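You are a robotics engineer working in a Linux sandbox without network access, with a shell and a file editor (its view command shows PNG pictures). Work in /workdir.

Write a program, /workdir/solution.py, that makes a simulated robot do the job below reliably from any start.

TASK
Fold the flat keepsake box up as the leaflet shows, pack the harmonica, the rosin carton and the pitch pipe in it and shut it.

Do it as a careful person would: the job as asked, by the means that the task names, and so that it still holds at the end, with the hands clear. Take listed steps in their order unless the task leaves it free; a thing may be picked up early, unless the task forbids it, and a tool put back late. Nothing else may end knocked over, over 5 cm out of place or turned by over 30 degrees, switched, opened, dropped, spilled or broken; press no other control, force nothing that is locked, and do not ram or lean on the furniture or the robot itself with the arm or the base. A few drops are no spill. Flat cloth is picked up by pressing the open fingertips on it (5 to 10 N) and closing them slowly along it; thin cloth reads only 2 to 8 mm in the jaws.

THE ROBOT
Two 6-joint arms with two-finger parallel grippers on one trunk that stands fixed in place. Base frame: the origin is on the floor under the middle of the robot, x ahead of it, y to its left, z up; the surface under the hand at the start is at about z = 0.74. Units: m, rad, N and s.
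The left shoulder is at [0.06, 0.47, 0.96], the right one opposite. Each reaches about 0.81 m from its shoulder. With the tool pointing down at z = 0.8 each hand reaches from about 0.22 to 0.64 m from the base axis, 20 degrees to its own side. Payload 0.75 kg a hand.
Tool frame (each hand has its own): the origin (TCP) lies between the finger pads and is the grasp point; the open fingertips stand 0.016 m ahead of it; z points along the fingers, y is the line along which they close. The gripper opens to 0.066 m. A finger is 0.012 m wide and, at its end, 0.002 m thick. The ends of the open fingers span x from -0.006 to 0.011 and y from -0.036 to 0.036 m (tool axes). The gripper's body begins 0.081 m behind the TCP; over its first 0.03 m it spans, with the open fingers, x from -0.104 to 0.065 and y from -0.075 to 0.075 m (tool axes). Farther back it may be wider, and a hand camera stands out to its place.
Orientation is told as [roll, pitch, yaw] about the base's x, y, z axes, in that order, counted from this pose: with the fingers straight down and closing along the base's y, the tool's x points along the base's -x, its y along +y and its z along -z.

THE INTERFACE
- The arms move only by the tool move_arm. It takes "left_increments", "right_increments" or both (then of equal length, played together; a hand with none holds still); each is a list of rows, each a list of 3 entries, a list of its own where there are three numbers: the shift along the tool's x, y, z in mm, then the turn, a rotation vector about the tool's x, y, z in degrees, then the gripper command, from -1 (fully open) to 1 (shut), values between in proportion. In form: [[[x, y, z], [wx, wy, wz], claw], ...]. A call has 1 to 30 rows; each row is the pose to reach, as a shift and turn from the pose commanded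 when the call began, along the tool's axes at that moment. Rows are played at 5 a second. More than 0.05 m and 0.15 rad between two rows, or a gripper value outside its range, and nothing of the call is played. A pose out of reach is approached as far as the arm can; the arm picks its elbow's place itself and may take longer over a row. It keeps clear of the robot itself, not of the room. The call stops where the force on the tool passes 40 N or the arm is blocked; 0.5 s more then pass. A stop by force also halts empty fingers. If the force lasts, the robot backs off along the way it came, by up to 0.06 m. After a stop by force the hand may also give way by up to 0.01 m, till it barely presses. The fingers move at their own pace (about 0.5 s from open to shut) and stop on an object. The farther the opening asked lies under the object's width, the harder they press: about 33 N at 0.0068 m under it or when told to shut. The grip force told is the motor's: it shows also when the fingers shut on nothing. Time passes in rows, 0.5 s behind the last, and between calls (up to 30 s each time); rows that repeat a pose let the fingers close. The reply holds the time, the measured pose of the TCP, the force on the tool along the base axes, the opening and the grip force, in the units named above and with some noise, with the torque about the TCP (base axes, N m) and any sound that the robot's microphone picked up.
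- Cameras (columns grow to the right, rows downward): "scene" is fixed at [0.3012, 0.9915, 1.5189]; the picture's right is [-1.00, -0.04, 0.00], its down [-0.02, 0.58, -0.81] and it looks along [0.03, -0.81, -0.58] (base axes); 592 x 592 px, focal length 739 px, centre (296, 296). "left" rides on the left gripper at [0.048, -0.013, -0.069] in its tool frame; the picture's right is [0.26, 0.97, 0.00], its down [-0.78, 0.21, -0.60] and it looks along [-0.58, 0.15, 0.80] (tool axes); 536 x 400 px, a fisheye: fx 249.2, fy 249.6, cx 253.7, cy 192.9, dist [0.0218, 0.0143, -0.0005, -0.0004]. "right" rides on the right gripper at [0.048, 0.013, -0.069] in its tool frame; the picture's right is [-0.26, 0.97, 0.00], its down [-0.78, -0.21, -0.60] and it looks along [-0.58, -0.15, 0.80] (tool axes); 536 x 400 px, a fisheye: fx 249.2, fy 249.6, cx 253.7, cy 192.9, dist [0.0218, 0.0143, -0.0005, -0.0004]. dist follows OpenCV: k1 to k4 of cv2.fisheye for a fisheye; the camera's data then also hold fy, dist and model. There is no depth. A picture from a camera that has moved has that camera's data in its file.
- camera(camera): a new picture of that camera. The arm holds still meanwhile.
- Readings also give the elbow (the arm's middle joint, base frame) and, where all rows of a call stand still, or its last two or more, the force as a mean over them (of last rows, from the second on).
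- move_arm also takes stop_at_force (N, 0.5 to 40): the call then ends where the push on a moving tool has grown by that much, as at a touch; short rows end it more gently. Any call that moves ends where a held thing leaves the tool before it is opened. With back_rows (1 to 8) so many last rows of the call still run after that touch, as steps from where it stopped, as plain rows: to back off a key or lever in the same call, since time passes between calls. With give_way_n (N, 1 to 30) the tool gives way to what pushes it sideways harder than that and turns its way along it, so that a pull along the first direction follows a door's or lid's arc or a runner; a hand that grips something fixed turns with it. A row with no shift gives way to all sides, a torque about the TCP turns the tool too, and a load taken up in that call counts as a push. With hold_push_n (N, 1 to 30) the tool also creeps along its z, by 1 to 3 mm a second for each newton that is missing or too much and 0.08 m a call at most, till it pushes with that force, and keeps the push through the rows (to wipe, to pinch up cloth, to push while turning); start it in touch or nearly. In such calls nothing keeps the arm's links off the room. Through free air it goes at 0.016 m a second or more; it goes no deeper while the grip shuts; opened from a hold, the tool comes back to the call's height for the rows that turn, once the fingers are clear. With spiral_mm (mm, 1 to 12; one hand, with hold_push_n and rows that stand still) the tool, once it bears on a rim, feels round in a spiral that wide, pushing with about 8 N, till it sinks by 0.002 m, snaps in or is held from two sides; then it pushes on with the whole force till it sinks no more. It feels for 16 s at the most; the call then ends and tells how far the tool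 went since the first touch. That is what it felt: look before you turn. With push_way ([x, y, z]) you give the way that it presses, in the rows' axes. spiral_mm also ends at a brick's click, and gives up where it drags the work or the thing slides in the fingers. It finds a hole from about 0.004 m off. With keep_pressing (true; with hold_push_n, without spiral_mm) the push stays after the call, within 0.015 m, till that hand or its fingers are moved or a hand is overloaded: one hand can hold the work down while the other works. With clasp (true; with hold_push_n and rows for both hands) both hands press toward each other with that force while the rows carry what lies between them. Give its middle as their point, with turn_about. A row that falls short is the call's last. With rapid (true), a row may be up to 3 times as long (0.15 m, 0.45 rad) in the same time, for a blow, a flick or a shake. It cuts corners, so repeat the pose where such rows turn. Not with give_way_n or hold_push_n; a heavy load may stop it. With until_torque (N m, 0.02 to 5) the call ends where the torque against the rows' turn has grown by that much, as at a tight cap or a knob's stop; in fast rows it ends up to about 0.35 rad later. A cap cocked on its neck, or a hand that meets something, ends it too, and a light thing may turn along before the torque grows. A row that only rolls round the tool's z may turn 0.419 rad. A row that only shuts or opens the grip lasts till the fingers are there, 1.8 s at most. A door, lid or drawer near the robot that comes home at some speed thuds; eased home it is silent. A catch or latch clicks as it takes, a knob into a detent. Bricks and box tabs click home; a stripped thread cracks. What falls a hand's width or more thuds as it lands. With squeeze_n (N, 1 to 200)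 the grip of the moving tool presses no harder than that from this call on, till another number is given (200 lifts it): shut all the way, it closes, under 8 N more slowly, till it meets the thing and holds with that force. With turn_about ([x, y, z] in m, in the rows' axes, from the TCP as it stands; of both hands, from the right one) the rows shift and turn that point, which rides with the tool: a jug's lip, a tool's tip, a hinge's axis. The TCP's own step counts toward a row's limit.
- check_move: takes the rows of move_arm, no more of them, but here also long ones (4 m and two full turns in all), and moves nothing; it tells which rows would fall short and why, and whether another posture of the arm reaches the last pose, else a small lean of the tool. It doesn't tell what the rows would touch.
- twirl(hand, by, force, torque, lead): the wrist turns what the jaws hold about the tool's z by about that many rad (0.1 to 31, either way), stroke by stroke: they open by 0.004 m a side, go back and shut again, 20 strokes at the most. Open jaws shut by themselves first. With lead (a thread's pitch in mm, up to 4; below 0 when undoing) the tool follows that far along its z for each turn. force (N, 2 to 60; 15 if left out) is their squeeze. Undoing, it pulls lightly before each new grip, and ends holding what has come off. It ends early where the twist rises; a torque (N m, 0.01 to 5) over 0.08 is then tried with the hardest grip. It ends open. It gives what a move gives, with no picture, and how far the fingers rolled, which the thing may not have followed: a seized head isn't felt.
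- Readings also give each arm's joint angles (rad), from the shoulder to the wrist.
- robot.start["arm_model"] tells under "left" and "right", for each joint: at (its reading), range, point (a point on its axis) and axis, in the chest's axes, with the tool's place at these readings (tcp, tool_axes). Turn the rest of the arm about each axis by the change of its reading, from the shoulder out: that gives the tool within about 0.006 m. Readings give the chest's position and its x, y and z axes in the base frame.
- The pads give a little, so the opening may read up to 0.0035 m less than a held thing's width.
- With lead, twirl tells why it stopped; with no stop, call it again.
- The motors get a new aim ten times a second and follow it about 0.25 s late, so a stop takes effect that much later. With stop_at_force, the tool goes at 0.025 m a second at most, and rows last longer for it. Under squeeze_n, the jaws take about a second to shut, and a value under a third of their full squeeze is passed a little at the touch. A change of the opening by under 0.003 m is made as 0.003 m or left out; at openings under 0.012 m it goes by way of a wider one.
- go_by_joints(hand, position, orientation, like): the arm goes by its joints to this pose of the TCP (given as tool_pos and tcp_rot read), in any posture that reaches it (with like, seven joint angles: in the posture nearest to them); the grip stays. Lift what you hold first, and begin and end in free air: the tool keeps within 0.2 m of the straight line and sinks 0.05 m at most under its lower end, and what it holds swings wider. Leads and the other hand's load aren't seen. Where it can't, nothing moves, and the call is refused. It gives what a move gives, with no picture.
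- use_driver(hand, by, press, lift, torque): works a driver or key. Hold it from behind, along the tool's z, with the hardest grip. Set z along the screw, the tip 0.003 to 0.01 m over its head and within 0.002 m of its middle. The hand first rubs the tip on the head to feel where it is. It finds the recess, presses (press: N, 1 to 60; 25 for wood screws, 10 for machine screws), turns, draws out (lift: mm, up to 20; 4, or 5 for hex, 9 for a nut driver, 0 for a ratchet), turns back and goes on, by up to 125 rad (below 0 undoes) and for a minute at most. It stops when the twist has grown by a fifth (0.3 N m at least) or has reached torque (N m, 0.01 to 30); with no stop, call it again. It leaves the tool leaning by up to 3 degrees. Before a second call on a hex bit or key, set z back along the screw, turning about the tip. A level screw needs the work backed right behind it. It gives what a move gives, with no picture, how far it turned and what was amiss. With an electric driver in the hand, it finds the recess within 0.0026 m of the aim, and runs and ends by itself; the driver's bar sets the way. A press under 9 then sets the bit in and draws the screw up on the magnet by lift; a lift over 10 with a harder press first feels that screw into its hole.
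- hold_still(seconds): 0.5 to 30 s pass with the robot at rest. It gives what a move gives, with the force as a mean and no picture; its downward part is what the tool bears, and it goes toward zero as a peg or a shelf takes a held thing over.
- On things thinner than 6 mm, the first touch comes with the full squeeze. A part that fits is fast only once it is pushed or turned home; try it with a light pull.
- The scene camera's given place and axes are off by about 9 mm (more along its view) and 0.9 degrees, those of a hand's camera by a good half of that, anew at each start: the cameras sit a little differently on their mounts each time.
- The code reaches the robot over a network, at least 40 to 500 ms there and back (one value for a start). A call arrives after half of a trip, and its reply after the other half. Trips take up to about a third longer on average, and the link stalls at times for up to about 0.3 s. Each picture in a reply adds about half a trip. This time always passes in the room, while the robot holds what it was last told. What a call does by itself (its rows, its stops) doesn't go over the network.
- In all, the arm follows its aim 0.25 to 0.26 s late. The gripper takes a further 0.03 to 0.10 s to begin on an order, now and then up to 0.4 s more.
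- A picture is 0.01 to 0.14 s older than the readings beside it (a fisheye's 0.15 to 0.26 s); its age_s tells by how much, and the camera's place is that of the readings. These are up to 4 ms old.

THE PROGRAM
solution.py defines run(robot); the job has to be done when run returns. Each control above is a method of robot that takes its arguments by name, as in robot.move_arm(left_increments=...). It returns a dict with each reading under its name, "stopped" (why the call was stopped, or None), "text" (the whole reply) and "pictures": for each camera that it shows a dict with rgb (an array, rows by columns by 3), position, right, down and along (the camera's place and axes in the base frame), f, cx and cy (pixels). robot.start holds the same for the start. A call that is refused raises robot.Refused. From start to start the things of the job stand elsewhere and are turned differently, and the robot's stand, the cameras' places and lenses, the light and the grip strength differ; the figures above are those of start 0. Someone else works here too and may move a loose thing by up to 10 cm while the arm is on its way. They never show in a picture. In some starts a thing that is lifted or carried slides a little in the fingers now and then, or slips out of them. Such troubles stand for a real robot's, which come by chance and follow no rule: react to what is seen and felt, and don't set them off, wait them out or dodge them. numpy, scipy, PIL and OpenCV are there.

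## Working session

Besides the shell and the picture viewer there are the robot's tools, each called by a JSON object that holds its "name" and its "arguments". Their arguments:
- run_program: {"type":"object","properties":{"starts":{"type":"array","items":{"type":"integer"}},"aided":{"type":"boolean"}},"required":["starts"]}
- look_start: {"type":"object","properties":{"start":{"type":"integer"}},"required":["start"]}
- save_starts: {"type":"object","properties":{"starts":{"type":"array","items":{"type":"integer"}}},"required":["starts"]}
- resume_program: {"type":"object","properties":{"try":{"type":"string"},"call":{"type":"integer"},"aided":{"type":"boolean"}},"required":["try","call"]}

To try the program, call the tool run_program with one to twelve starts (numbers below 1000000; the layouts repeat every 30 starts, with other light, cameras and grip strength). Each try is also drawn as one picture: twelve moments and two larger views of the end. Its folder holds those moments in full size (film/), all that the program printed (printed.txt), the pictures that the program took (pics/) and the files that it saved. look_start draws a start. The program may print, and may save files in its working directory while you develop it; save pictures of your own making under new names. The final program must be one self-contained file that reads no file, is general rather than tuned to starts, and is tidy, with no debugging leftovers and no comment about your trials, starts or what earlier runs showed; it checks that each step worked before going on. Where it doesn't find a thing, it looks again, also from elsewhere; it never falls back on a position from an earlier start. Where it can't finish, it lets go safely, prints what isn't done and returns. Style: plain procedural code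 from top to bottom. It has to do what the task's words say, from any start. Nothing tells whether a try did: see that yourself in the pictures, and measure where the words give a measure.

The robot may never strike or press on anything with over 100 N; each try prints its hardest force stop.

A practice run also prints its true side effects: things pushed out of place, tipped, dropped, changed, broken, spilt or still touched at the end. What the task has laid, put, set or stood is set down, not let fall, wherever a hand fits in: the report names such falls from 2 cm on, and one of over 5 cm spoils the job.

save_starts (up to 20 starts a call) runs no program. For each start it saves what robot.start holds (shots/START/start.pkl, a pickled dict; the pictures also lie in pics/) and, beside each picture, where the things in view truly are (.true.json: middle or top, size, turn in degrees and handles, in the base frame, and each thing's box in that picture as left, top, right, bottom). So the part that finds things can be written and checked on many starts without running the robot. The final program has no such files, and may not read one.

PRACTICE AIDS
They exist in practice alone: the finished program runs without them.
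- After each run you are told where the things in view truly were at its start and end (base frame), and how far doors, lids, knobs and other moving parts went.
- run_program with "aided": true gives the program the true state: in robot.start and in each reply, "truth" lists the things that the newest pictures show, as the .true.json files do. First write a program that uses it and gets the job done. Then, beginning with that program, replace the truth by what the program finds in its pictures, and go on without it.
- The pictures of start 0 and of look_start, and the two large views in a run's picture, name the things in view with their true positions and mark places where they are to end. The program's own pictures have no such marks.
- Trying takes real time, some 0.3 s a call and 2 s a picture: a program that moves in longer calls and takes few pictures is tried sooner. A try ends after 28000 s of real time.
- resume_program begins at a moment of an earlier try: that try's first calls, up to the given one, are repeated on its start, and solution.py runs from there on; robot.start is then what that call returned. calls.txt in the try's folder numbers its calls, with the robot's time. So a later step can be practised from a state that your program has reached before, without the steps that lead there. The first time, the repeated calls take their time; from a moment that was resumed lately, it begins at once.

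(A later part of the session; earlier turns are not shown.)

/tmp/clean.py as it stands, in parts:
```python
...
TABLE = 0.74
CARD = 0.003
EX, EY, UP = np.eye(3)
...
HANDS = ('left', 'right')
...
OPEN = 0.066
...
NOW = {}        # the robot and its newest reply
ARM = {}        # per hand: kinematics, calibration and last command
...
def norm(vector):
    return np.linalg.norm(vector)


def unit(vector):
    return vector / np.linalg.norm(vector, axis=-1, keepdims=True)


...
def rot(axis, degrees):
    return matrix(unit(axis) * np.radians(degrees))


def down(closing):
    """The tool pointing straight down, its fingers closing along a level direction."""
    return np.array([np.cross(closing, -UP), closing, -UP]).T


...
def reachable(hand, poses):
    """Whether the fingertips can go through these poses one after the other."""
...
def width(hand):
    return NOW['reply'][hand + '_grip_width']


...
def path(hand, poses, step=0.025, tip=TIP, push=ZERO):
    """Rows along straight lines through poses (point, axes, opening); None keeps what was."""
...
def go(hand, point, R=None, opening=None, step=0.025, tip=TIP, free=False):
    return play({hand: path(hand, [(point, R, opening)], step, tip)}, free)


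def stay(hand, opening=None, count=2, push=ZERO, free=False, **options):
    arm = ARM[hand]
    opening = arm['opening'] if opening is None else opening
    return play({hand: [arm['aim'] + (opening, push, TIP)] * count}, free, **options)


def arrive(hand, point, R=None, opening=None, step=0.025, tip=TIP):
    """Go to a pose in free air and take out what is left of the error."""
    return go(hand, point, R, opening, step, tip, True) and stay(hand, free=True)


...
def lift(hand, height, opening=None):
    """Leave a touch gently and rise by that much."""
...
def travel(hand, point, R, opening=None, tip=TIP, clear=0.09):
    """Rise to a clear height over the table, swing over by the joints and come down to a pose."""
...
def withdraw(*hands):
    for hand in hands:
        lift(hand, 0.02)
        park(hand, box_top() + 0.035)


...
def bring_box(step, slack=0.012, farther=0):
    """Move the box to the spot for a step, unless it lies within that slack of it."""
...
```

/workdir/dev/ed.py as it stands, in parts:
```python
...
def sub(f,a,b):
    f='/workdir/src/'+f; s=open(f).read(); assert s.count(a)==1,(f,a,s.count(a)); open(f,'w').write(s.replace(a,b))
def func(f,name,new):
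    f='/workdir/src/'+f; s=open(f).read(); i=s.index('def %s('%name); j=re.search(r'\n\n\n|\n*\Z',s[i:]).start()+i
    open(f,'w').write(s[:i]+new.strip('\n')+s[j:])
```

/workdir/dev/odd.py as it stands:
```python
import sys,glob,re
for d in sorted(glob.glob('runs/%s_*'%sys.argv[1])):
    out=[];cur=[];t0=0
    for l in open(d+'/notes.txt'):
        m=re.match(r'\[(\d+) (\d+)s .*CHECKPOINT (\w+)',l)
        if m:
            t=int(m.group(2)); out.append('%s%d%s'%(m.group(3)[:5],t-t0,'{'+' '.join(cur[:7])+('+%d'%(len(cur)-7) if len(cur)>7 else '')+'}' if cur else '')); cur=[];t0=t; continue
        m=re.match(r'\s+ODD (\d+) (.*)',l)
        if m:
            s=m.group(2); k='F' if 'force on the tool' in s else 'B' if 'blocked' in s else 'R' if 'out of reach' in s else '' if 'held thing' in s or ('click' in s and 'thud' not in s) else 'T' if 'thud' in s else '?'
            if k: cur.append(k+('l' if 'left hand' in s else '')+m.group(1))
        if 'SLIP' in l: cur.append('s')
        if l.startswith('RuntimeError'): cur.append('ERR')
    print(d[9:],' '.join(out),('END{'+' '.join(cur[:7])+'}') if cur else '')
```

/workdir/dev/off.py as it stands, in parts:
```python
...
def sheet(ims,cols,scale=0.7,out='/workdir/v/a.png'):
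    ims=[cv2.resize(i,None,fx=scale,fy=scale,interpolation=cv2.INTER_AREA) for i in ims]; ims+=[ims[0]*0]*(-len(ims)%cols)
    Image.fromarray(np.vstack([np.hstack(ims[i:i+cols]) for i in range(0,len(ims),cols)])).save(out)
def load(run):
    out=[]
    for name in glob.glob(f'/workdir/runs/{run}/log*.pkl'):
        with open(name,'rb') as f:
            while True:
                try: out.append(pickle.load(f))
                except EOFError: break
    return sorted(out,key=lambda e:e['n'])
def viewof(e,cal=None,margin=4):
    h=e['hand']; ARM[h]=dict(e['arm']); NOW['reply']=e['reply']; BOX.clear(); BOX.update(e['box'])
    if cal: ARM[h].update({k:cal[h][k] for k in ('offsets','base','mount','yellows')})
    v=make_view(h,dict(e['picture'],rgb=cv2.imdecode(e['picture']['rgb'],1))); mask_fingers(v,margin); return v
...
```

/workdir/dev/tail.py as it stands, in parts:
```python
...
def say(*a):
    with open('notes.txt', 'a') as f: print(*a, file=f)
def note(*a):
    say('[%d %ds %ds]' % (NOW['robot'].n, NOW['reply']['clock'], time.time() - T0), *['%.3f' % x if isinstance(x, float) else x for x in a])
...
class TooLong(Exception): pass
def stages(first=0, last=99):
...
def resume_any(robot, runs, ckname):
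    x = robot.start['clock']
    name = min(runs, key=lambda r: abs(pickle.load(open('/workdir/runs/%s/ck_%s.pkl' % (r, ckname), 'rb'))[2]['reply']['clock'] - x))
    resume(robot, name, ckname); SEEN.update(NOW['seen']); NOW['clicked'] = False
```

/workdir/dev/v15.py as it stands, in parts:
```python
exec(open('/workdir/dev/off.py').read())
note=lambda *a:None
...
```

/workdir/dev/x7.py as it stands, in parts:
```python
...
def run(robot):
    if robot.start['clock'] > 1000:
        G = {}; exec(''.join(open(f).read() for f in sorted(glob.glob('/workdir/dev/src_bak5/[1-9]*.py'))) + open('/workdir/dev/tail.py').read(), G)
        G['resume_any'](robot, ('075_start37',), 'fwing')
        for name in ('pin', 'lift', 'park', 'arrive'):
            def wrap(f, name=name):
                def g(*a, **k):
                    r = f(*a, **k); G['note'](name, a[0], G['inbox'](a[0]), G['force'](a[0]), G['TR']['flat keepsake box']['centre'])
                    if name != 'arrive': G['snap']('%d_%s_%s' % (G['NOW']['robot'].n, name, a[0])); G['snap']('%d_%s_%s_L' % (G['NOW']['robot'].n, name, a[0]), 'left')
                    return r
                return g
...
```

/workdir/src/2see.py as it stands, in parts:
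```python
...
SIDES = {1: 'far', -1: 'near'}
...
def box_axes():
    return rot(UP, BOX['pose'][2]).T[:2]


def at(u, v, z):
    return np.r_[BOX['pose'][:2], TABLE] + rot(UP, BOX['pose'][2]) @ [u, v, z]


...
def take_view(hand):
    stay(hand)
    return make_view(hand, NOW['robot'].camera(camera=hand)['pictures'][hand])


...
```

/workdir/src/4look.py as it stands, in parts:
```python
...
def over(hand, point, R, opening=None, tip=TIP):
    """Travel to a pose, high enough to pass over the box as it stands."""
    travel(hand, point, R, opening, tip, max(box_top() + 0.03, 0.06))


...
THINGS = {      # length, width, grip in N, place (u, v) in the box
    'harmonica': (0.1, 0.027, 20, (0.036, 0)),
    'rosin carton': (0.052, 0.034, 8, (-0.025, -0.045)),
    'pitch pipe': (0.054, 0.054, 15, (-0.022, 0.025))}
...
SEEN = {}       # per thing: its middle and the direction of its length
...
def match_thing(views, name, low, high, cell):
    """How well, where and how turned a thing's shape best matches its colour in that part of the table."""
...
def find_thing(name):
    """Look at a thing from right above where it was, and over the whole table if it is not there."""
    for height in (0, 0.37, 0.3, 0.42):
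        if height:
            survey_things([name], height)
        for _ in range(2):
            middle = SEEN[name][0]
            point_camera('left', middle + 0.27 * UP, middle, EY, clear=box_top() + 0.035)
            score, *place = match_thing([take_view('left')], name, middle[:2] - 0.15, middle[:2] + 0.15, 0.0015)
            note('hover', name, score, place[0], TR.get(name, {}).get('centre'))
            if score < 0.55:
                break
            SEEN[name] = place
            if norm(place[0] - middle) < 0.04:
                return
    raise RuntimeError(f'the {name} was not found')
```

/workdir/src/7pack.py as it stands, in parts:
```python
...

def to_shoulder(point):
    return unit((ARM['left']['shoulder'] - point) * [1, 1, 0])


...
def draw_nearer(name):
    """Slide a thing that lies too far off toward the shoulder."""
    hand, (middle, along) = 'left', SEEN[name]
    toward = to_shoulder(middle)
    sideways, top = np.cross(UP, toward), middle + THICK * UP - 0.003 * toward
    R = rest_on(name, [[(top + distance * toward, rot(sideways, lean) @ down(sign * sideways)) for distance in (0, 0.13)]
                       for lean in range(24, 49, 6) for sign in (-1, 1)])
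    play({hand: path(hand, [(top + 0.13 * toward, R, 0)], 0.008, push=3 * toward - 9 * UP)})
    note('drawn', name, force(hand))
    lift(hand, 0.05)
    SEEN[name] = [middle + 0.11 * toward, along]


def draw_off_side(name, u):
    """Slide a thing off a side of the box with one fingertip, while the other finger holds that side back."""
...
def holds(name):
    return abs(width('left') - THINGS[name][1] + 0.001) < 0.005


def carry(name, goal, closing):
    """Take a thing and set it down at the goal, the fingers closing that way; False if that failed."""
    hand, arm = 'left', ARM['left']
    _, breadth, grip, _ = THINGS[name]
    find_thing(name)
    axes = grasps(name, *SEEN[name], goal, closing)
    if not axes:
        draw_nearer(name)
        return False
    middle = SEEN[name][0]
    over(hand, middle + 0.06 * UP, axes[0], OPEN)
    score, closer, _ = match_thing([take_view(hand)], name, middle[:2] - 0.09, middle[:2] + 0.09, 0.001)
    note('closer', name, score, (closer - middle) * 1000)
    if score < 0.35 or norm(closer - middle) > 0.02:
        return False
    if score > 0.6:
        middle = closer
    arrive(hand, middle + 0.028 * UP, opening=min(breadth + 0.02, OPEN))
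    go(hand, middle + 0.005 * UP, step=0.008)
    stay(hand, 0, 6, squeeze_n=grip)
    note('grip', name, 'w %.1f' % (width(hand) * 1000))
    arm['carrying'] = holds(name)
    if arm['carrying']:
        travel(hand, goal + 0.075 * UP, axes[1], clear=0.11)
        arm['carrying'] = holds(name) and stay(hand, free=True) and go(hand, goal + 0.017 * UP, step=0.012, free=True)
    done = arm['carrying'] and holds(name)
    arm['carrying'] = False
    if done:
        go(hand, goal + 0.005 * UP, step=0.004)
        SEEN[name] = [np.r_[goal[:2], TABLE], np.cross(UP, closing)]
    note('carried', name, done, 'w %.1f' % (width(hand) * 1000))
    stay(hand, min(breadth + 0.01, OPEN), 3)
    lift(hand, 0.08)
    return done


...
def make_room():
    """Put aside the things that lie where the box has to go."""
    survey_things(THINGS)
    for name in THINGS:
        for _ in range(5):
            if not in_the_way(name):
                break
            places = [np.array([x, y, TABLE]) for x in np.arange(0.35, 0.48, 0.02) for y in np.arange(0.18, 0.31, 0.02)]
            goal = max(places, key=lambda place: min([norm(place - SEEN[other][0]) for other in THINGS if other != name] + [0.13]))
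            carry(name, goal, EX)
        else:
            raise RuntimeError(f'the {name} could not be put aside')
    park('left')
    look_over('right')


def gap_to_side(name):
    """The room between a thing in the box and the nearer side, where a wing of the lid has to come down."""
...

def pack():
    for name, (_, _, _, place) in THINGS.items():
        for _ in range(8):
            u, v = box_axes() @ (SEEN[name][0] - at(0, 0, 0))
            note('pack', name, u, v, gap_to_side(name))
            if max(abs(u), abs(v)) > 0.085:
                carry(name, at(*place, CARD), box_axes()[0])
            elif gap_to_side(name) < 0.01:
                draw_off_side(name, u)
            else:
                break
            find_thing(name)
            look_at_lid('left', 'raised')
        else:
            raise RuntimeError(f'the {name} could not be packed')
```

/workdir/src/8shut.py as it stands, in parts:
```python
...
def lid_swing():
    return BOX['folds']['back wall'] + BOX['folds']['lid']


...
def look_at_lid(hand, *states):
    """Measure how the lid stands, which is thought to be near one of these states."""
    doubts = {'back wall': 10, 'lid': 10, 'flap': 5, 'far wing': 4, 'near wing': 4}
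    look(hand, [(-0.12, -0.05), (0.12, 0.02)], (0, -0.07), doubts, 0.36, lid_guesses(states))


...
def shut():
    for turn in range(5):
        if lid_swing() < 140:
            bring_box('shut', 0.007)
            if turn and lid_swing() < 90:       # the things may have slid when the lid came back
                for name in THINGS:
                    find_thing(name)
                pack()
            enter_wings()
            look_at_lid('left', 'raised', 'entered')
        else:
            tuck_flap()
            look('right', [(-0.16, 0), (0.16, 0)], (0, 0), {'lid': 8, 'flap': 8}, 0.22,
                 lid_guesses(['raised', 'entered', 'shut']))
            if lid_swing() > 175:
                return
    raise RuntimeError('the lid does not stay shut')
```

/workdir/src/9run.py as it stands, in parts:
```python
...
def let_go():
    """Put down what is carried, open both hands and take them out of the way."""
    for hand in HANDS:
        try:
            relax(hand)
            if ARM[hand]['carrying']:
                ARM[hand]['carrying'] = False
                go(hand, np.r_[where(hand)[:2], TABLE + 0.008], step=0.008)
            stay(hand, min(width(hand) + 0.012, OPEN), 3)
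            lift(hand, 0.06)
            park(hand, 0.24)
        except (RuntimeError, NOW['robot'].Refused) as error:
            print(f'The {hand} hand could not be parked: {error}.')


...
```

```bash
cd /workdir; cat dev/tail.py dev/mk.sh dev/final.py; python3 dev/odd.py 083 2>&1 | cut -c1-220 | head -60
```

```text
# ================================================================ development only
import pickle, time, sys
np.set_printoptions(suppress=True, precision=3, linewidth=220)
LOG = []; TR = {}; T0 = time.time()
NAMES = {'left': 'far', 'right': 'near'}
def dname(n):
    n = n.replace('flat keepsake box ', '').replace('lid flap', 'flap').replace(' lid wing', ' wing')
    return n.replace('left', 'far').replace('right', 'near')
class Count:
    def __init__(s, robot, n=0): s.r = robot; s.n = n; s.start = robot.start; s.Refused = robot.Refused; s.keep(robot.start)
    def keep(s, r): TR.update({dname(x['name']): x for x in r.get('truth', [])})
    def __getattr__(s, k):
        f = getattr(s.r, k)
        def g(**kw):
            if NOW['reply']['clock'] > NOW.get('until', 1e9): raise TooLong()
            s.n += 1; old = TR.get('flat keepsake box'); r = f(**kw); s.keep(r); new = TR.get('flat keepsake box')
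            if old and new:
                d = (np.array(new['centre']) - old['centre']) * 1000; dy = (new['yaw'] - old['yaw'] + 180) % 360 - 180
                chain = [x.name for x in traceback.extract_stack()[:-1] if x.name not in ('<lambda>', 'send', 'play', 'g', 'attempt', 'stages', 'run', '<module>')][-3:]
                if (norm(d) > 6 or abs(dy) > 4) and not {'shift', 'drag'} & set(chain): say('   MOVE', s.n, np.round(d).astype(int), round(dy), '>'.join(chain))
            odd = [l[:170] for l in r['text'].split('\n') if l and not re.match('clock|left_|right_|chest|stops so|left joints|right joints|stopped: None', l)] if k != 'camera' else []
            if odd: say('   ODD', s.n, odd, [r.get(h + '_ft_force') for h in HANDS], '>'.join([x.name for x in traceback.extract_stack()[:-1] if x.name not in ('<lambda>', 'send', 'play')][-2:]))
            return r
        return g
def say(*a):
    with open('notes.txt', 'a') as f: print(*a, file=f)
def note(*a):
    say('[%d %ds %ds]' % (NOW['robot'].n, NOW['reply']['clock'], time.time() - T0), *['%.3f' % x if isinstance(x, float) else x for x in a])
def true_state():
    b = TR.get('flat keepsake box')
    return b and (np.r_[b['centre'][:2], (b['yaw']) % 360 - 180], {k: round(v['now']) for k, v in TR.items() if abs(v.get('now', 0)) > 0.5})
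_make_view = make_view
def make_view(hand, picture):
    v = _make_view(hand, picture)
    LOG.append(dict(hand=hand, n=NOW['robot'].n, picture=dict(picture, rgb=cv2.imencode('.png', picture['rgb'])[1]), reply={k: x for k, x in NOW['reply'].items() if k != 'pictures'},
                    arm={k: x for k, x in ARM[hand].items() if k != 'free'}, box=pickle.loads(pickle.dumps(BOX)), truth=dict(TR), tag=NOW.get('tag')))
    with open('log_%s.pkl' % NOW.get('tag'), 'ab') as f: pickle.dump(LOG.pop(), f)
    return v
def ck(name):
    pickle.dump((ARM, BOX, {k: v for k, v in NOW.items() if k != 'robot'}, TR, NOW['robot'].n), open('ck_%s.pkl' % name, 'wb')); note('CHECKPOINT', name)
def resume(robot, run, name):
    a, b, c, t, n = pickle.load(open('/workdir/runs/%s/ck_%s.pkl' % (run, name), 'rb')); ARM.update(a); BOX.update(b); NOW.update(c); TR.update(t); NOW['robot'] = Count(robot, n)
def lidst():
    t = true_state()
    return '' if not t else ' '.join('%s=%d' % (k, t[1].get(k, 0)) for k in ('back wall', 'lid', 'flap', 'far wing', 'near wing')) + ' %s' % t[0]
def noted(fit, doubts):
    t = true_state(); short = lambda k: k.replace(' wall', 'W').replace(' wing', 'Wg').replace(' side', 'S').replace(' front ear', 'FE').replace(' back ear', 'BE').replace('wall ', '')
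    names = [k for k in fit['doubts'] if k in (doubts or {}) or (t and abs(t[1].get(k, 0) - fit['folds'][k]) > 4)]
    note('look %.2f' % fit['share'], fit['pose'], *([(fit['pose'] - t[0]) * [1000, 1000, 1]] if t else []), ' '.join('%s=%.0f~%.1f' % (short(k), fit['folds'][k], fit['doubts'][k]) + ('/%d' % t[1].get(k, 0) if t else '') for k in names))
def frontst():
    t = true_state()
    return '' if not t else '%s %s' % ([t[1].get(k, 0) for k in ('front wall', 'wall top', 'inner wall')], t[0])
import traceback
TRIES, ROUNDS, SKIP = 7, 4, [False] * 99
LIMIT = dict(all=800)
STAGES = list(zip('calibrate room far near ears front flap nwing fwing stand pack shut'.split(), STEPS))
class TooLong(Exception): pass
def stages(first=0, last=99):
    for name, step in STAGES[first:last]:
        NOW['tag'] = name; NOW['until'] = NOW['reply']['clock'] + LIMIT.get(name, LIMIT.get('all', 1e9))
        try:
            if not attempt(*step): print('GAVE UP', name); return
        except Exception as e:
            say(traceback.format_exc()); print('FAILED', name, repr(e)[:150]); return
        NOW['seen'] = dict(SEEN); ck(name)
    for h in HANDS: park(h)
    print('DONE', lidst())
def snap(tag, cam='scene'):
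    cv2.imwrite('s_%s.png' % tag, NOW['robot'].camera(camera=cam)['pictures'][cam]['rgb'][..., ::-1])
def inbox(h): return np.round(rot(UP, -BOX['pose'][2]) @ (where(h) - at(0, 0, 0)) * 1000, 1)
def resume_any(robot, runs, ckname):
    x = robot.start['clock']
    name = min(runs, key=lambda r: abs(pickle.load(open('/workdir/runs/%s/ck_%s.pkl' % (r, ckname), 'rb'))[2]['reply']['clock'] - x))
    resume(robot, name, ckname); SEEN.update(NOW['seen']); NOW['clicked'] = False
#!/bin/bash
cd /workdir; cat src/[1-9]*.py dev/tail.py dev/$1.py > solution.py; python3 -m pyflakes solution.py 2>/dev/null | head; python3 -m py_compile solution.py
"""Build the clean solution.py from src."""
import glob, re, ast, sys
text = ''.join(open(f).read() for f in sorted(glob.glob('/workdir/src/[1-9]*.py')))
out = []
for line in text.split('\n'):
    s = line.strip()
    if re.match(r'(note|noted|say)\(', s) or s.startswith('if len(fits) > 1: note') or re.match(r'trace( = |\.append)', s) or 'sabotage' in s or s.endswith('# DEV'):
        continue
    out.append(line)
text = '\n'.join(out)
for a, b in ((', all=list(zip(states(x), edges))', ''), ('[:TRIES]', ''), ('range(ROUNDS)', 'range(4)'), (' and not SKIP.pop()', '')):
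    assert a in text, a
    text = text.replace(a, b)
ast.parse(text)
for bad in (r'\bnote\(', r'\bTR\b', 'lidst', 'frontst', r'\binbox', 'traceback', 'pickle', r'\bopen\(', 'truth'):
    assert not re.search(bad, text), bad
open(sys.argv[1] if len(sys.argv) > 1 else '/workdir/solution.py', 'w').write(text)
print(len(text.split('\n')), 'lines, longest', max(map(len, text.split('\n'))))
start111 calib148 room92 far386{F190} near375{s F425 F454 F482} ears241 front213 flap251{s} nwing112{F829 s} fwing237{s F949} stand217 pack213 shut146 
start113 calib151 room39 far368{s s} near438{s F337 F428 F429 F457} ears243 front231{Fl666} flap227{F729 s} nwing361{s s s F899 F913 F946 s} fwing237{s s} stand209 pack195 shut195 
start114 calib121 room134 far483{s F335 F362 F408} near333{s F472 F565} ears211 front391{s s s s} flap163{s s} nwing144{s} fwing204{s} stand184 pack194 shut127 
start116 calib146 room36 far590{F120 s F228 s} near265{F443 s F474 F540} ears235 front197 flap187 nwing199{F852 s F870} fwing258{s F1021} stand201 pack262 shut430 
start118 calib112 room31 far447{s F189 F304 F367} near319{F502 F532 F564} ears203 front173 flap194{s} nwing213{s s F956 s F987} fwing194{s} stand178 pack175 shut388 
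start119 calib122 room115 far430{F153 F179 s F343 F375 F376} near276{s F502 F535} ears212 front176 flap167{F762} nwing207{s s s} fwing162{s} stand184 pack250 shut407 
start122 calib114 room59 far250{s} near214{s} ears193 front175 flap184{s} nwing161{s F751} fwing218{s s} stand179 pack174 shut120 
start126 calib147 room36 far408{s s} near255{F347} ears230 front217 flap190{s s} nwing101{F770} fwing172{s} stand200 shut782{ERR ERR ERR ERR} 
start129 calib123 room31 far351{F119 F147 s} near239{s} ears204 front178 flap169{s} nwing101 fwing159{s} stand190 pack190 shut127 
start131 calib118 room37 far381{s F174 F203 F288} near272{s F454} ears205 front220{s} flap194{s} nwing441{F843 s s F922 s s F1022} fwing191{s} stand177 pack227 shut450 
start136 calib148 room44 far421{s F187 s} near273{s F442} ears231 front224 flap234{s} nwing111{s} fwing185{s} stand203 pack211 END{ERR ERR}
start139 calib117 room35 far357{s F246 F307 F308} near216{s} ears195 front167 flap192{s} nwing136{F777 s} fwing151{s F904 s} stand174 pack168 shut447 
```

```bash
cd /workdir; sed -n '/^def point_camera/,/^def [a-z_]*(/p' src/2see.py; cat > /tmp/a.py <<'E'
import sys; sys.path.insert(0,'/workdir/dev')
from off import *
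L=[e for e in load('083_start136') if e['n'] in (1094,1112,1210,1228,1127,1206)]
ims=[]
for e in L:
    v=viewof(e); im=np.clip(v['rgb'],0,255).astype(np.uint8)[::-1,::-1].copy(); cv2.putText(im,str(e['n']),(5,15),0,0.55,(0,255,0),2); ims.append(im); print(e['n'],v['eye'])
sheet(ims,3,0.8)
E
python3 /tmp/a.py
```

```text
def point_camera(hand, eye, target, across, signs=(1, -1), clear=0.12):
    """Bring the camera as near to that place as the arm allows, the picture's long side along across."""
    arm, other = ARM[hand], HANDS[hand == 'left']
    if where(other)[1] * (1 if other == 'left' else -1) < 0.25:
        park(other, max(clear, 0.2))
    home = np.array([0.35, 0.25 if hand == 'left' else -0.3, eye[2]])
    for share in np.linspace(0, 1, 15):
        place, options = eye + (home - eye) * share, []
        for sign in signs:
            R = down(sign * across)
            gaze, wanted = R @ unit(np.array([-0.2, 0, 1])), unit(target - place)
            R = matrix(np.cross(gaze, wanted) / np.sinc(np.arccos(min(gaze @ wanted, 1)) / np.pi)) @ R
            point = place + R @ (TIP - arm['mount'][0])
            q = posture(hand, point - R @ TIP, R)
            if reachable(hand, [(point, R)]) and q[2] > 0.55:
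                options.append((abs(q - arm['q']).max(), point, R))
        if options:
            return travel(hand, *min(options, key=lambda option: option[0])[1:], OPEN, clear=clear)
    raise RuntimeError(f'the {hand} camera cannot be pointed at {np.round(target, 2)}')
1094 [ 0.35 -0.04  1.01]
1112 [ 0.33 -0.01  1.01]
1127 [0.34 0.02 1.01]
1206 [ 0.4  -0.02  1.  ]
1210 [ 0.33 -0.    1.01]
1228 [ 0.32 -0.01  1.01]
```

View /workdir/v/a.png

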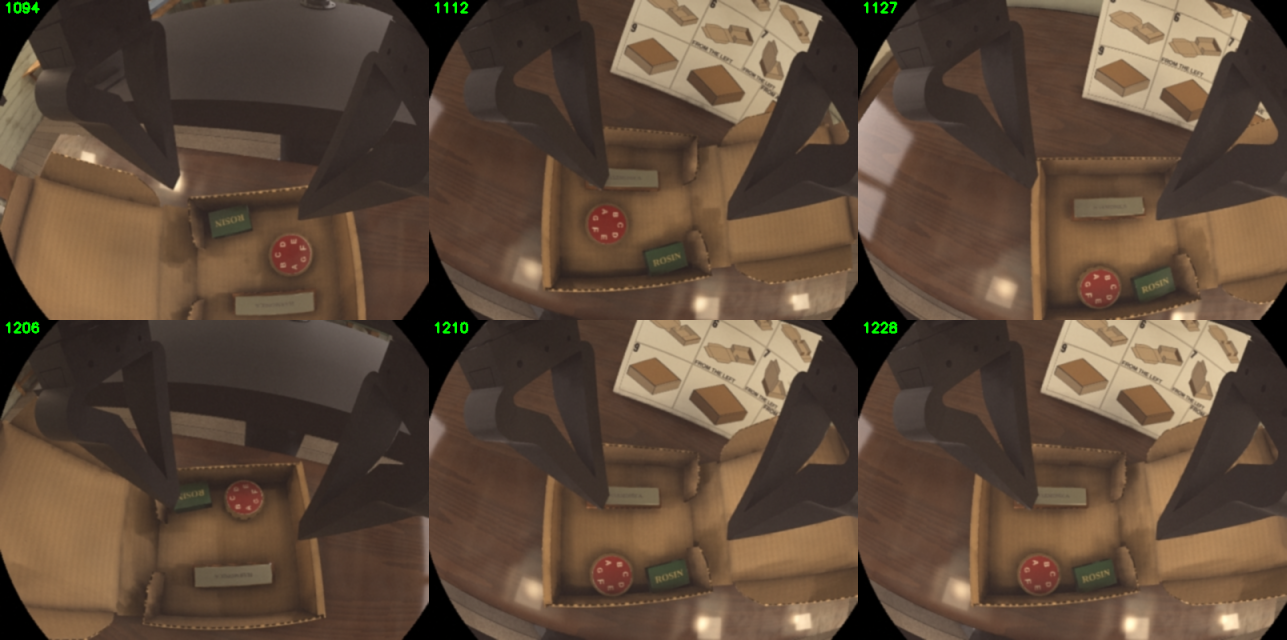

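```bash
cd /workdir; cat dev/x8.py dev/x2.py; cat dev/ed.py; cat > /tmp/e.py <<'E'
import sys; sys.path.insert(0,'/workdir/dev')
from ed import *
F='7pack.py'
func(F,'to_shoulder','''def to_shoulder(hand, point):
    return unit((ARM[hand]['shoulder'] - point) * [1, 1, 0])
''')
func(F,'grasps','''def choose_grasp(name, goal, closing):
    """The hand and its axes to take a thing and to set it down with, or None if it is out of reach."""
    (middle, along), (length, breadth) = SEEN[name], THINGS[name][:2]
    others = [SEEN[other][0] + SEEN[other][1] * share * (THINGS[other][0] - THINGS[other][1])
              for other in SEEN if other != name for share in (-0.5, 0, 0.5)]
    for hand in HANDS:
        options = []
        for turn in range(0, 360, 180 if length > breadth else 30):
            across = rot(UP, turn) @ np.cross(UP, along)
            room = min([norm(middle + side * across * 0.04 - other) for side in SIDES for other in others] + [0.05])
            cost = -20 * np.cross(UP, across) @ to_shoulder(hand, middle) - 1500 * room
            options += [(cost + abs(lean - 17) + sign, [rot(axis, -lean) @ down(sign * axis) for axis in (across, closing)])
                        for lean in (16, 24, 8, 30) for sign in (-1, 1)]
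        for _, (start, end) in sorted(options, key=lambda option: option[0]):
            if all(reachable(hand, [(point + z * UP, R) for z in (0, 0.04)]) for point, R in ((middle, start), (goal, end))):
                return hand, start, end
    return None
''')
sub(F,"    toward = to_shoulder(middle)\n","    toward = to_shoulder(hand, middle)\n")
func(F,'holds','''def holds(hand, name):
    return abs(width(hand) - THINGS[name][1] + 0.001) < 0.005
''')
func(F,'carry','''def carry(name, goal, closing):
    """Try to take a thing and set it down at the goal, the fingers closing that way."""
    (_, breadth, grip, _), middle = THINGS[name], SEEN[name][0]
    grasp = choose_grasp(name, goal, closing)
    if not grasp:
        draw_nearer(name)
        return
    hand, start, end = grasp
    arm = ARM[hand]
    if hand == 'right':
        withdraw('left')
    over(hand, middle + 0.06 * UP, start, OPEN)
    score, closer, _ = match_thing([take_view(hand)], name, middle[:2] - 0.09, middle[:2] + 0.09, 0.001)
    note('closer', hand, name, score, (closer - middle) * 1000)
    if score < 0.35 or norm(closer - middle) > 0.02:
        return
    if score > 0.6:
        middle = closer
    arrive(hand, middle + 0.028 * UP, opening=min(breadth + 0.02, OPEN))
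    go(hand, middle + 0.005 * UP, step=0.008)
    stay(hand, 0, 6, squeeze_n=grip)
    note('grip', name, 'w %.1f' % (width(hand) * 1000))
    arm['carrying'] = holds(hand, name)
    if arm['carrying']:
        travel(hand, goal + 0.075 * UP, end, clear=0.11)
        arm['carrying'] = holds(hand, name) and stay(hand, free=True) and go(hand, goal + 0.017 * UP, step=0.012, free=True)
    arrived, arm['carrying'] = arm['carrying'] and holds(hand, name), False
    if arrived:
        go(hand, goal + 0.005 * UP, step=0.004)
        SEEN[name] = [np.r_[goal[:2], TABLE], np.cross(UP, closing)]
    note('carried', name, arrived, 'w %.1f' % (width(hand) * 1000))
    stay(hand, min(breadth + 0.01, OPEN), 3)
    lift(hand, 0.08)
''')
sub(F,"""            carry(name, goal, EX)
""","""            find_thing(name)
            carry(name, goal, EX)
""")
func(F,'pack','''def pack():
    """Go on until each thing is seen to lie in the box, clear of its sides."""
    for name, (_, _, _, place) in THINGS.items():
        for _ in range(8):
            find_thing(name)
            u, v = box_axes() @ (SEEN[name][0] - at(0, 0, 0))
            note('pack', name, u, v, gap_to_side(name))
            if max(abs(u), abs(v)) > 0.085:
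                carry(name, at(*place, CARD), box_axes()[0])
            elif gap_to_side(name) < 0.01:
                draw_off_side(name, u)
            else:
                break
            look_at_lid('left', 'raised')
        else:
            raise RuntimeError(f'the {name} could not be packed')
''')
sub('8shut.py',"""    for turn in range(5):
        if lid_swing() < 140:
            bring_box('shut', 0.007)
            if turn and lid_swing() < 90:       # the things may have slid when the lid came back
                for name in THINGS:
                    find_thing(name)
                pack()
""","""    for _ in range(5):
        if lid_swing() < 140:
            bring_box('shut', 0.007)
            if lid_swing() < 90:        # the things may have slid since they were packed
                pack()
""")
sub('4look.py',"    for height in (0, 0.37, 0.3, 0.42):\n","    for height, enough in ((0, 0.55), (0.37, 0.5), (0.3, 0.42), (0.42, 0.35)):\n")
sub('4look.py',"            if score < 0.55:\n","            if score < enough:\n")
s=open('/workdir/src/9run.py').read().replace("except (RuntimeError, NOW['robot'].Refused) as error:","except Exception as error:"); open('/workdir/src/9run.py','w').write(s)
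s=open('/workdir/dev/tail.py').read().replace("class TooLong(Exception)","class TooLong(BaseException)").replace("        except Exception as e:\n            say(traceback","        except (Exception, TooLong) as e:\n            say(traceback"); open('/workdir/dev/tail.py','w').write(s)
E
python3 /tmp/e.py; git diff --stat 2>/dev/null | tail -1; diff -r dev/src_bak10 src | grep -c '^[<>]'; cat dev/dry2.py | head -80
```

```text
def run(robot):
    robot = Count(robot); set_up(robot)
    if int(robot.start['left_tool_pos'][0] * 1e4) % 2: NOW['sabotage'] = 0.1; say('SABOTAGE')
    stages()
def run(robot):
    robot = Count(robot); set_up(robot); stages()
import re
def sub(f,a,b):
    f='/workdir/src/'+f; s=open(f).read(); assert s.count(a)==1,(f,a,s.count(a)); open(f,'w').write(s.replace(a,b))
def func(f,name,new):
    f='/workdir/src/'+f; s=open(f).read(); i=s.index('def %s('%name); j=re.search(r'\n\n\n|\n*\Z',s[i:]).start()+i
    open(f,'w').write(s[:i]+new.strip('\n')+s[j:])
93
"""Kinematic dry run of all steps with scripted sight: reach and clearance from the leaflet."""
import sys,pickle,json,os,traceback
import numpy as np, cv2
from scipy.spatial.transform import Rotation as Rot
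code=compile(open('/workdir/solution.py').read(),'/workdir/solution.py','exec'); os.makedirs('/tmp/dry',exist_ok=True); os.chdir('/tmp/dry')
def one(n,seed,first,last,noise):
    rng=np.random.default_rng(seed); st=pickle.load(open(f'/workdir/shots/{n}/start.pkl','rb'))
    tr={t['name']:t for c in ('scene','left','right') for t in json.load(open(f'/workdir/shots/{n}/pics/000_{c}.true.json'))['things']}
    G={}; exec(code,G); M={}; exec(code,M); lf=tr.get('box leaflet',dict(centre=[2,2],yaw=90,size=[0.42,0.193,0.265])); near={}
    RL=M['rot'](M['UP'],lf['yaw']); cl=np.r_[lf['centre'][:2],0.74]; sz=np.array(lf['size']); ax=int(np.argmin(sz[:2]))
    body=np.array([(x,y,z) for x,s,z in ((0.028,0.075,-0.1),(-0.028,0.075,-0.1),(-0.104,0.024,-0.1),(0.065,0.03,-0.07),(0,0.036,0.016),(0.03,0.066,-0.04),(-0.025,0.066,-0.05),(0,0.03,-0.25)) for y in (s,-s)])
    class Robot:
        class Refused(Exception): pass
        start=st
        def __init__(s):
            M['set_up'](s); s.r=dict(st); s.cmd={h:M['ARM'][h]['command'] for h in M['HANDS']}; s.q={h:M['ARM'][h]['q'] for h in M['HANDS']}; s.n=0; s.pts={}
        def move_arm(s,**k):
            s.r=dict(s.r); s.n+=1; s.r['clock']+=0.5+0.2*max(len(v) for kk,v in k.items() if 'incr' in kk)
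            for h in M['HANDS']:
                rows=k.get(h+'_increments')
                if not rows: continue
                p0,R0=s.cmd[h]; prev=s.cmd[h]; assert len(rows)<=30
                for d,w,g in rows:
                    cur=(p0+R0@np.array(d)/1000,R0@M['matrix'](np.radians(w)))
                    assert np.linalg.norm(cur[0]-prev[0])<0.05 and np.linalg.norm(M['rotvec'](cur[1]@prev[1].T))<0.15 and -1<=g<=1,('row too long',h,cur[0]-prev[0])
                    prev=cur; P=cur[0]+body@cur[1].T; L=(P-cl)@RL; L=abs(L); hz=P[:,2]-0.74
                    gap=np.maximum.reduce([L[:,1-ax]-sz[1-ax]/2,L[:,ax]-sz[ax]/2*(1-hz/sz[2]),hz-sz[2]]).min(); tag=G['NOW'].get('tag','')+':'+'>'.join([f.name for f in traceback.extract_stack(limit=12) if 'solution' in f.filename and f.name not in ('g','play','stages','<lambda>','go','travel','stay','bear')][-3:]) if (d,w,g)==tuple(rows[0]) else tag
                    if gap<0.012: near[tag,h,'leaflet']=min(near.get((tag,h,'leaflet'),1),gap)
                    s.pts[h]=P
                    if len(s.pts)==2 and len([x for x in k if 'incr' in x])==1:
                        gap=np.linalg.norm(s.pts['left'][:,None]-s.pts['right'][None],axis=2).min()
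                        if gap<0.05: near[tag,h,'hand']=min(near.get((tag,h,'hand'),1),gap)
                    if P[:,0].min()<0.17: near[tag,h,'trunk']=min(near.get((tag,h,'trunk'),1),P[:,0].min())
                    r=np.linalg.norm(cur[0]-0.2*cur[1][:,2]-M['ARM'][h]['shoulder'])
                    if r>0.6: near[tag,h,'reach']=max(near.get((tag,h,'reach'),0),r)
                    qc=M['inverse'](h,*cur,s.q[h])[0]; qc=qc-M['SAG']*M['forward'](h,qc)[2][2]; s.q[h]=np.clip(s.q[h],qc-M['FRICTION'],qc+M['FRICTION'])
                s.cmd[h]=cur; a=G['ARM'][h]; qq=s.q[h] if not a['strain'].any() else s.q[h]-a['strain']; p,R,_=M['forward'](h,qq)
                s.r[h+'_tool_pos']=list(p); s.r[h+'_tcp_rot']=list(Rot.from_matrix(R@M['FINGERS_DOWN']).as_euler('xyz')); s.r[h+'_joint angles']=list(np.insert(qq,2,0)); s.r[h+"_grip_width"]=max((1-g)*0.033,0.002); s.r[h+'_ft_force']=[0,0,a.get('press',0)]
            return s.r
    b=tr['flat keepsake box']; BOX=G['BOX']; TH={k:[np.r_[tr[k]['centre'][:2],0.74],M['rot'](M['UP'],tr[k]['yaw'])[:,0]] for k in G['THINGS']}; cnt={}
    def cal(): BOX.update(pose=np.r_[b['centre'][:2],b['yaw']%360-180],folds=dict(M['FLAT'])); G['park']('right'); G['park']('left')
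    def read_box(views,guess,doubts,turn):
        f=dict(guess); pose=BOX['pose'].copy()
        for k,d in doubts.items():
            if d==25 and k in G['CREASES']: f[k]=min(f[k]+20,G['CREASES'][k][4]+3)
        tag=G['NOW']['tag']; cover=0
        if tag=='front' and 'front wall' in doubts: cover=-abs(f['front wall']-(90 if G['NOW'].get('seats',0)>seed%2 else 52))
        if tag in ('stand','pack') and 'lid' in doubts: cover=-abs(f['back wall']-BOX['folds']['back wall'])
        if tag=='shut' and 'lid' in doubts: cover=-abs(f['lid']-(BOX['folds']['lid'] if G['NOW'].get('enters',0)>seed%2 else 30))
        if not doubts: a=rng.uniform(0,7); k=noise*(0.58 if tag=='front' and BOX['pose'][0]<0.35 else 1); pose=pose+k*np.r_[np.cos(a)*0.0115,np.sin(a)*0.0115,rng.choice([-3.5,3.5])]
        return dict(pose=pose,folds=f,share=1,cover=cover,error=np.zeros(3),doubts={})
    G.update(take_view=lambda h: G['stay'](h),read_box=read_box,noted=lambda *a:0,note=lambda *a:0,ck=lambda *a:0,holds=lambda n:True,holds_card=lambda *a:True,say=lambda *a: print(*[l[:150] for l in a[0].split('\n') if 'File' in l and 'line' in l][1:]))
    def match(views,name,low,high,cell):
        if name in G['SEEN']: TH[name]=G['SEEN'][name]
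        return (0.9,*TH[name])
    G['match_thing']=match; rw=G['roll_wall']; G['roll_wall']=lambda: rw() or True
    def counted(k,f):
        def g(): G['NOW'][k]=G['NOW'].get(k,0)+1; f()
        return g
    G['seat_tabs']=counted('seats',G['seat_tabs']); G['enter_wings']=counted('enters',G['enter_wings']); G['TRIES']=2
    rk=G['draw_nearer']; G['draw_nearer']=lambda n,*a: (print(' rake',n,G['NOW']['tag']),rk(n,*a))
    S=G['STAGES']; E=lambda n,f:(n,(n,f,lambda:0)); S[0]=E('calibrate',cal)
    if first>1: S[1]=E('room',lambda: (G['SEEN'].update(TH)))
    if last=='shut':
        def jump(): BOX.update(pose=np.array(G['SPOTS']['shut']),folds=dict({k:90 for k in M['FLAT']},**{'back wall':18,'lid':2,'far wing':58,'near wing':58}))
        S[1:]=[E('jump',jump),E('stand',G['stand_lid']),E('shut',G['shut'])]
    if last=='items':
        def jump(): BOX.update(pose=np.array(G['SPOTS']['shut']),folds=dict({k:90 for k in M['FLAT']},**{'back wall':37,'lid':8}))
        S[2:]=[E('jump',jump),E('pack',G['pack'])]
    exec(os.environ.get('PRE',''),G); r=Robot(); G['set_up'](r); G['stages'](); print(n,seed,r.n,'moves %.0f s'%r.r['clock'],{' '.join(map(str,k)).replace('>send',''):round(float(v),3) for k,v in near.items() if k[2]=='reach' or (k[2]=='trunk' and v<0.158) or (k[2]=='hand' and v<0.012) or (k[2]=='leaflet' and v<-0.01 and os.environ.get('LEAF'))},flush=True)
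for a in sys.argv[2:]:
    one(int(a)%30,int(a),2 if sys.argv[1]=='box' else 0,sys.argv[1],float(os.environ.get('NOISE',1)))
```

```bash
cd /workdir; cat > dev/x10.py <<'E'
def run(robot):
    resume_any(robot, ['083_start126'], 'stand'); stages(10)
E
dev/mk.sh x2; sed -i "s/holds=lambda n:True/holds=lambda h,n:True/" dev/dry2.py; timeout 500 python3 dev/dry2.py items 0 1 6 9 13 2>&1 | cut -c1-200 | tail -20; dev/mk.sh x10; sed -n '975,979p' runs/083_start126/calls.txt | cut -c1-150
```

```text
DONE 
0 0 79 moves 165 s {}
DONE 
1 1 80 moves 179 s {}
DONE 
6 6 79 moves 175 s {}
DONE 
9 9 80 moves 172 s {}
DONE 
13 13 95 moves 206 s {}
975 1955.5 s move_arm
976 1956.7 s move_arm
977 1957.1 s camera
978 1960.6 s move_arm
979 1961.9 s move_arm
```

{"name": "resume_program", "arguments": {"try": "083_start126", "call": 977, "aided": true}}

```text
start 126: the program ran to its end; ended at 2357 s after 167 calls; force stops 2, the hardest at 40 N; side effects: none; picture: runs/084_start126/film.png
truly, at the start (base frame, m): flat keepsake box middle [0.453, -0.253, 0.741], turned 169.0 degrees; harmonica middle [0.565, 0.125, 0.749], turned -166.0 degrees; flat keepsake box inside top [0.452, -0.254, 0.743], turned 169.0 degrees; rosin carton middle [0.31, 0.124, 0.749], turned 160.0 degrees; pitch pipe middle [0.54, 0.013, 0.748], turned -60.0 degrees; flat keepsake box back wall middle [0.43, -0.373, 0.741], turned to -0.0 degrees (shut 90.0, open 0.0); flat keepsake box left side middle [0.568, -0.274, 0.741], turned to 0.0 degrees (shut 90.0, open 0.0); flat keepsake box left back ear middle [0.545, -0.394, 0.741], turned to 0.0 degrees (shut 90.0, open 0.0); flat keepsake box right side middle [0.337, -0.231, 0.741], turned to 0.0 degrees (shut 90.0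, open 0.0); flat keepsake box right back ear middle [0.315, -0.351, 0.741], turned to 0.0 degrees (shut 90.0, open 0.0); flat keepsake box front wall middle [0.475, -0.132, 0.741], turned to -0.0 degrees (shut 90.0, open 0.0); flat keepsake box lid middle [0.408, -0.488, 0.741], turned to 0.0 degrees (shut 90.0, open 0.0); flat keepsake box left front ear middle [0.59, -0.154, 0.741], turned to -0.0 degrees (shut 90.0, open 0.0); flat keepsake box wall top middle [0.48, -0.104, 0.741], turned to -0.0 degrees (shut 90.0, open 0.0); flat keepsake box left lid wing middle [0.513, -0.511, 0.741], turned to 0.0 degrees (shut 90.0, open 0.0); flat keepsake box right front ear middle [0.36, -0.111, 0.741], turned to -0.0 degrees (shut 90.0, open 0.0)
truly, at the end (base frame, m): flat keepsake box middle [0.364, -0.045, 0.741], turned -167.0 degrees; flat keepsake box inside top [0.365, -0.046, 0.743], turned -167.0 degrees; flat keepsake box wall top middle [0.344, 0.046, 0.792], turned to 92.0 degrees (shut 90.0, open 0.0); flat keepsake box front wall middle [0.343, 0.05, 0.767], turned to 89.4 degrees (shut 90.0, open 0.0); flat keepsake box inner wall middle [0.344, 0.043, 0.767], turned to 87.2 degrees (shut 90.0, open 0.0); flat keepsake box lid flap middle [0.345, 0.04, 0.769], turned to 90.1 degrees (shut 90.0, open 0.0); flat keepsake box right back ear middle [0.322, -0.146, 0.767], turned to 97.6 degrees (shut 90.0, open 0.0); flat keepsake box back wall middle [0.385, -0.139, 0.767], turned to 90.6 degrees (shut 90.0, open 0.0); flat keepsake box lid middle [0.365, -0.049, 0.791], turned to 90.2 degrees (shut 90.0, open 0.0); flat keepsake box right lid wing middle [0.279, -0.065, 0.771], turned to 87.9 degrees (shut 90.0, open 0.0); flat keepsake box right side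 middle [0.275, -0.065, 0.767], turned to 89.4 degrees (shut 90.0, open 0.0); flat keepsake box left lid wing middle [0.45, -0.027, 0.771], turned to 87.9 degrees (shut 90.0, open 0.0); flat keepsake box left side middle [0.454, -0.025, 0.767], turned to 89.6 degrees (shut 90.0, open 0.0)
truly, parts that move: flat keepsake box back wall turns from 90 (shut) to 0 (open) degrees: -0 at the start, -1.6 to 90.7 on the way, 90.6 at the end; flat keepsake box left side turns from 90 (shut) to 0 (open) degrees: 0 at the start, 0 to 162.1 on the way, 89.6 at the end; flat keepsake box left back ear turns from 90 (shut) to 0 (open) degrees: 0 at the start, -78.9 to 172 on the way, 95.8 at the end; flat keepsake box right side turns from 90 (shut) to 0 (open) degrees: 0 at the start, 0 to 154.3 on the way, 89.4 at the end; flat keepsake box right back ear turns from 90 (shut) to 0 (open) degrees: 0 at the start, -60.1 to 172 on the way, 97.6 at the end; flat keepsake box front wall turns from 90 (shut) to 0 (open) degrees: -0 at the start, -2.7 to 90.7 on the way, 89.4 at the end; flat keepsake box lid turns from 90 (shut) to 0 (open) degrees: 0 at the start, -2.4 to 90.2 on the way, 90.2 at the end; flat keepsake box left front ear turns from 90 (shut) to 0 (open) degrees: -0 at the start, -78.9 to 103.8 on the way, 89.6 at the end
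DONE back wall=91 lid=90 flap=90 far wing=88 near wing=88 [ 0.364 -0.045 13.   ]
```

```bash
cd /workdir; cut -c1-170 runs/084_start126/notes.txt | head -50
```

```text
[980 1961s 1781s] hover harmonica 0.7662221 [0.569 0.121 0.74 ] [0.565, 0.125, 0.749]
[980 1961s 1781s] pack harmonica 0.241 0.096 -0.201
[983 1966s 1786s] closer left harmonica 0.7362796 [0. 0. 0.]
[987 1974s 1792s] grip harmonica w 26.5
[992 1990s 1810s] carried harmonica True w 26.5
[1000 2010s 1826s] look 0.84 [ 0.365 -0.039 16.474] [-0.165 -0.097 -0.526] backW=36~3.1/36 lid=10~4.4/10 flap=82~1.8/85 farWg=57~1.5/57 nearWg=58~3.6/56
[1003 2015s 1830s] hover harmonica 0.8255276 [ 0.399 -0.027  0.74 ] [0.399, -0.024, 0.752]
[1003 2015s 1830s] pack harmonica 0.036 0.002 0.039
[1006 2024s 1837s] hover rosin carton 0.871813 [0.312 0.122 0.74 ] [0.31, 0.124, 0.749]
[1006 2024s 1837s] pack rosin carton -0.005 0.170 0.054
[1009 2030s 1841s] closer left rosin carton 0.82913965 [1. 0. 0.]
[1013 2038s 1847s] grip rosin carton w 33.2
[1017 2049s 1858s] carried rosin carton True w 33.2
[1025 2068s 1873s] look 0.80 [ 0.365 -0.039 16.337] [-0.364  0.001 -0.663] backW=36~2.9/36 lid=10~4.2/10 flap=81~1.7/85 farWg=58~1.5/57 nearWg=57~3.5/56
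[1028 2073s 1877s] hover rosin carton 0.87350905 [ 0.355 -0.089  0.74 ] [0.354, -0.086, 0.752]
[1028 2073s 1877s] pack rosin carton -0.023 -0.046 0.049
[1031 2078s 1881s] hover pitch pipe 0.8117624 [0.541 0.01  0.74 ] [0.54, 0.013, 0.748]
[1031 2078s 1881s] pack pitch pipe 0.184 -0.003 -0.121
[1034 2084s 1885s] closer left pitch pipe 0.62513125 [  9. -90.   0.]
[1041 2105s 1900s] look 0.83 [ 0.365 -0.039 16.342] [ 0.194  0.032 -0.658] backW=35~3.0/36 lid=12~4.2/10 flap=81~1.8/85 farWg=58~1.5/57 nearWg=58~3.6/56
[1044 2110s 1904s] hover pitch pipe 0.8098309 [ 0.55  -0.083  0.74 ] [0.55, -0.08, 0.748]
[1047 2114s 1908s] hover pitch pipe 0.76816773 [ 0.55  -0.083  0.74 ] [0.55, -0.08, 0.748]
[1047 2114s 1908s] pack pitch pipe 0.165 -0.094 -0.102
[1052 2131s 1920s] closer right pitch pipe 0.7835644 [ 0. -2.  0.]
[1056 2138s 1926s] grip pitch pipe w 52.7
[1061 2152s 1940s] carried pitch pipe True w 52.7
[1070 2177s 1957s] look 0.82 [ 0.365 -0.039 16.329] [-0.009 -0.279 -0.671] backW=30~2.9/32 lid=12~4.2/9 flap=81~1.8/85 farWg=57~1.5/57 nearWg=59~3.4/56
[1073 2185s 1964s] hover pitch pipe 0.8183806 [ 0.339 -0.023  0.74 ] [0.338, -0.02, 0.751]
[1073 2185s 1964s] pack pitch pipe -0.021 0.023 0.042
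[1073 2185s 1964s] CHECKPOINT pack
[1076 2194s 1970s] hover harmonica 0.8217471 [ 0.399 -0.027  0.74 ] [0.399, -0.024, 0.752]
[1076 2194s 1970s] pack harmonica 0.036 0.002 0.039
[1079 2198s 1974s] hover rosin carton 0.8780173 [ 0.354 -0.088  0.74 ] [0.354, -0.086, 0.752]
[1079 2198s 1974s] pack rosin carton -0.025 -0.043 0.048
[1082 2203s 1978s] hover pitch pipe 0.79228336 [ 0.339 -0.021  0.74 ] [0.338, -0.02, 0.751]
[1082 2203s 1978s] pack pitch pipe -0.020 0.025 0.043
[1092 2223s 1994s]    pin 28.740 [ 3.7 -3.7 14.3] [ 0.3 90.2 57.3]
[1098 2241s 2023s]    push 121.000 back wall=32 lid=31 flap=85 far wing=57 near wing=56 [ 0.365 -0.039 17.   ]
[1099 2243s 2026s]    near ready back wall=32 lid=31 flap=85 far wing=57 near wing=56 [ 0.365 -0.039 17.   ]
[1103 2250s 2036s]    both back wall=91 lid=31 flap=85 far wing=58 near wing=56 [ 0.364 -0.037 17.   ] [ 2.787  2.997 -6.563] [-2.882  1.33  -1.006]
[1104 2251s 2038s]    both back wall=91 lid=29 flap=85 far wing=93 near wing=87 [ 0.364 -0.033 16.   ] [ 0.462  3.439 -3.236] [0.366 0.87  2.422]
   MOVE 1105 [7 2 0] 0 enter_wings>pressing>together
[1105 2252s 2041s]    both back wall=91 lid=30 flap=85 far wing=115 near wing=93 [ 0.371 -0.031 16.   ] [10.189  8.462 -3.793] [-2.379  1.596  1.057]
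[1106 2253s 2043s]    both back wall=91 lid=36 flap=84 far wing=117 near wing=109 [ 0.369 -0.035 15.   ] [ 4.1    4.444 -2.537] [ 1.625 -1.757  0.725]
[1107 2255s 2046s]    both back wall=91 lid=43 flap=81 far wing=113 near wing=111 [ 0.37  -0.035 15.   ] [ 6.205  7.087 -4.26 ] [ 4.759 -3.099  2.357]
[1108 2256s 2048s]    both back wall=91 lid=50 flap=79 far wing=111 near wing=111 [ 0.37  -0.035 14.   ] [ 7.613  9.928 -4.482] [ 5.704 -3.816  4.234]
   MOVE 1109 [ 4 -2  4] -1 enter_wings>pressing>together
[1109 2257s 2051s]    both back wall=91 lid=60 flap=78 far wing=110 near wing=111 [ 0.374 -0.037 13.   ] [ 9.12   9.885 -3.804] [ 4.847 -3.048  4.87 ]
   MOVE 1110 [-11  -7  -5] 0 shut>enter_wings>together
[1110 2259s 2054s]    both back wall=91 lid=63 flap=78 far wing=88 near wing=87 [ 0.363 -0.044 13.   ] [-1.609 -1.329  4.946] [ 1.392 -3.214 -4.131]
```

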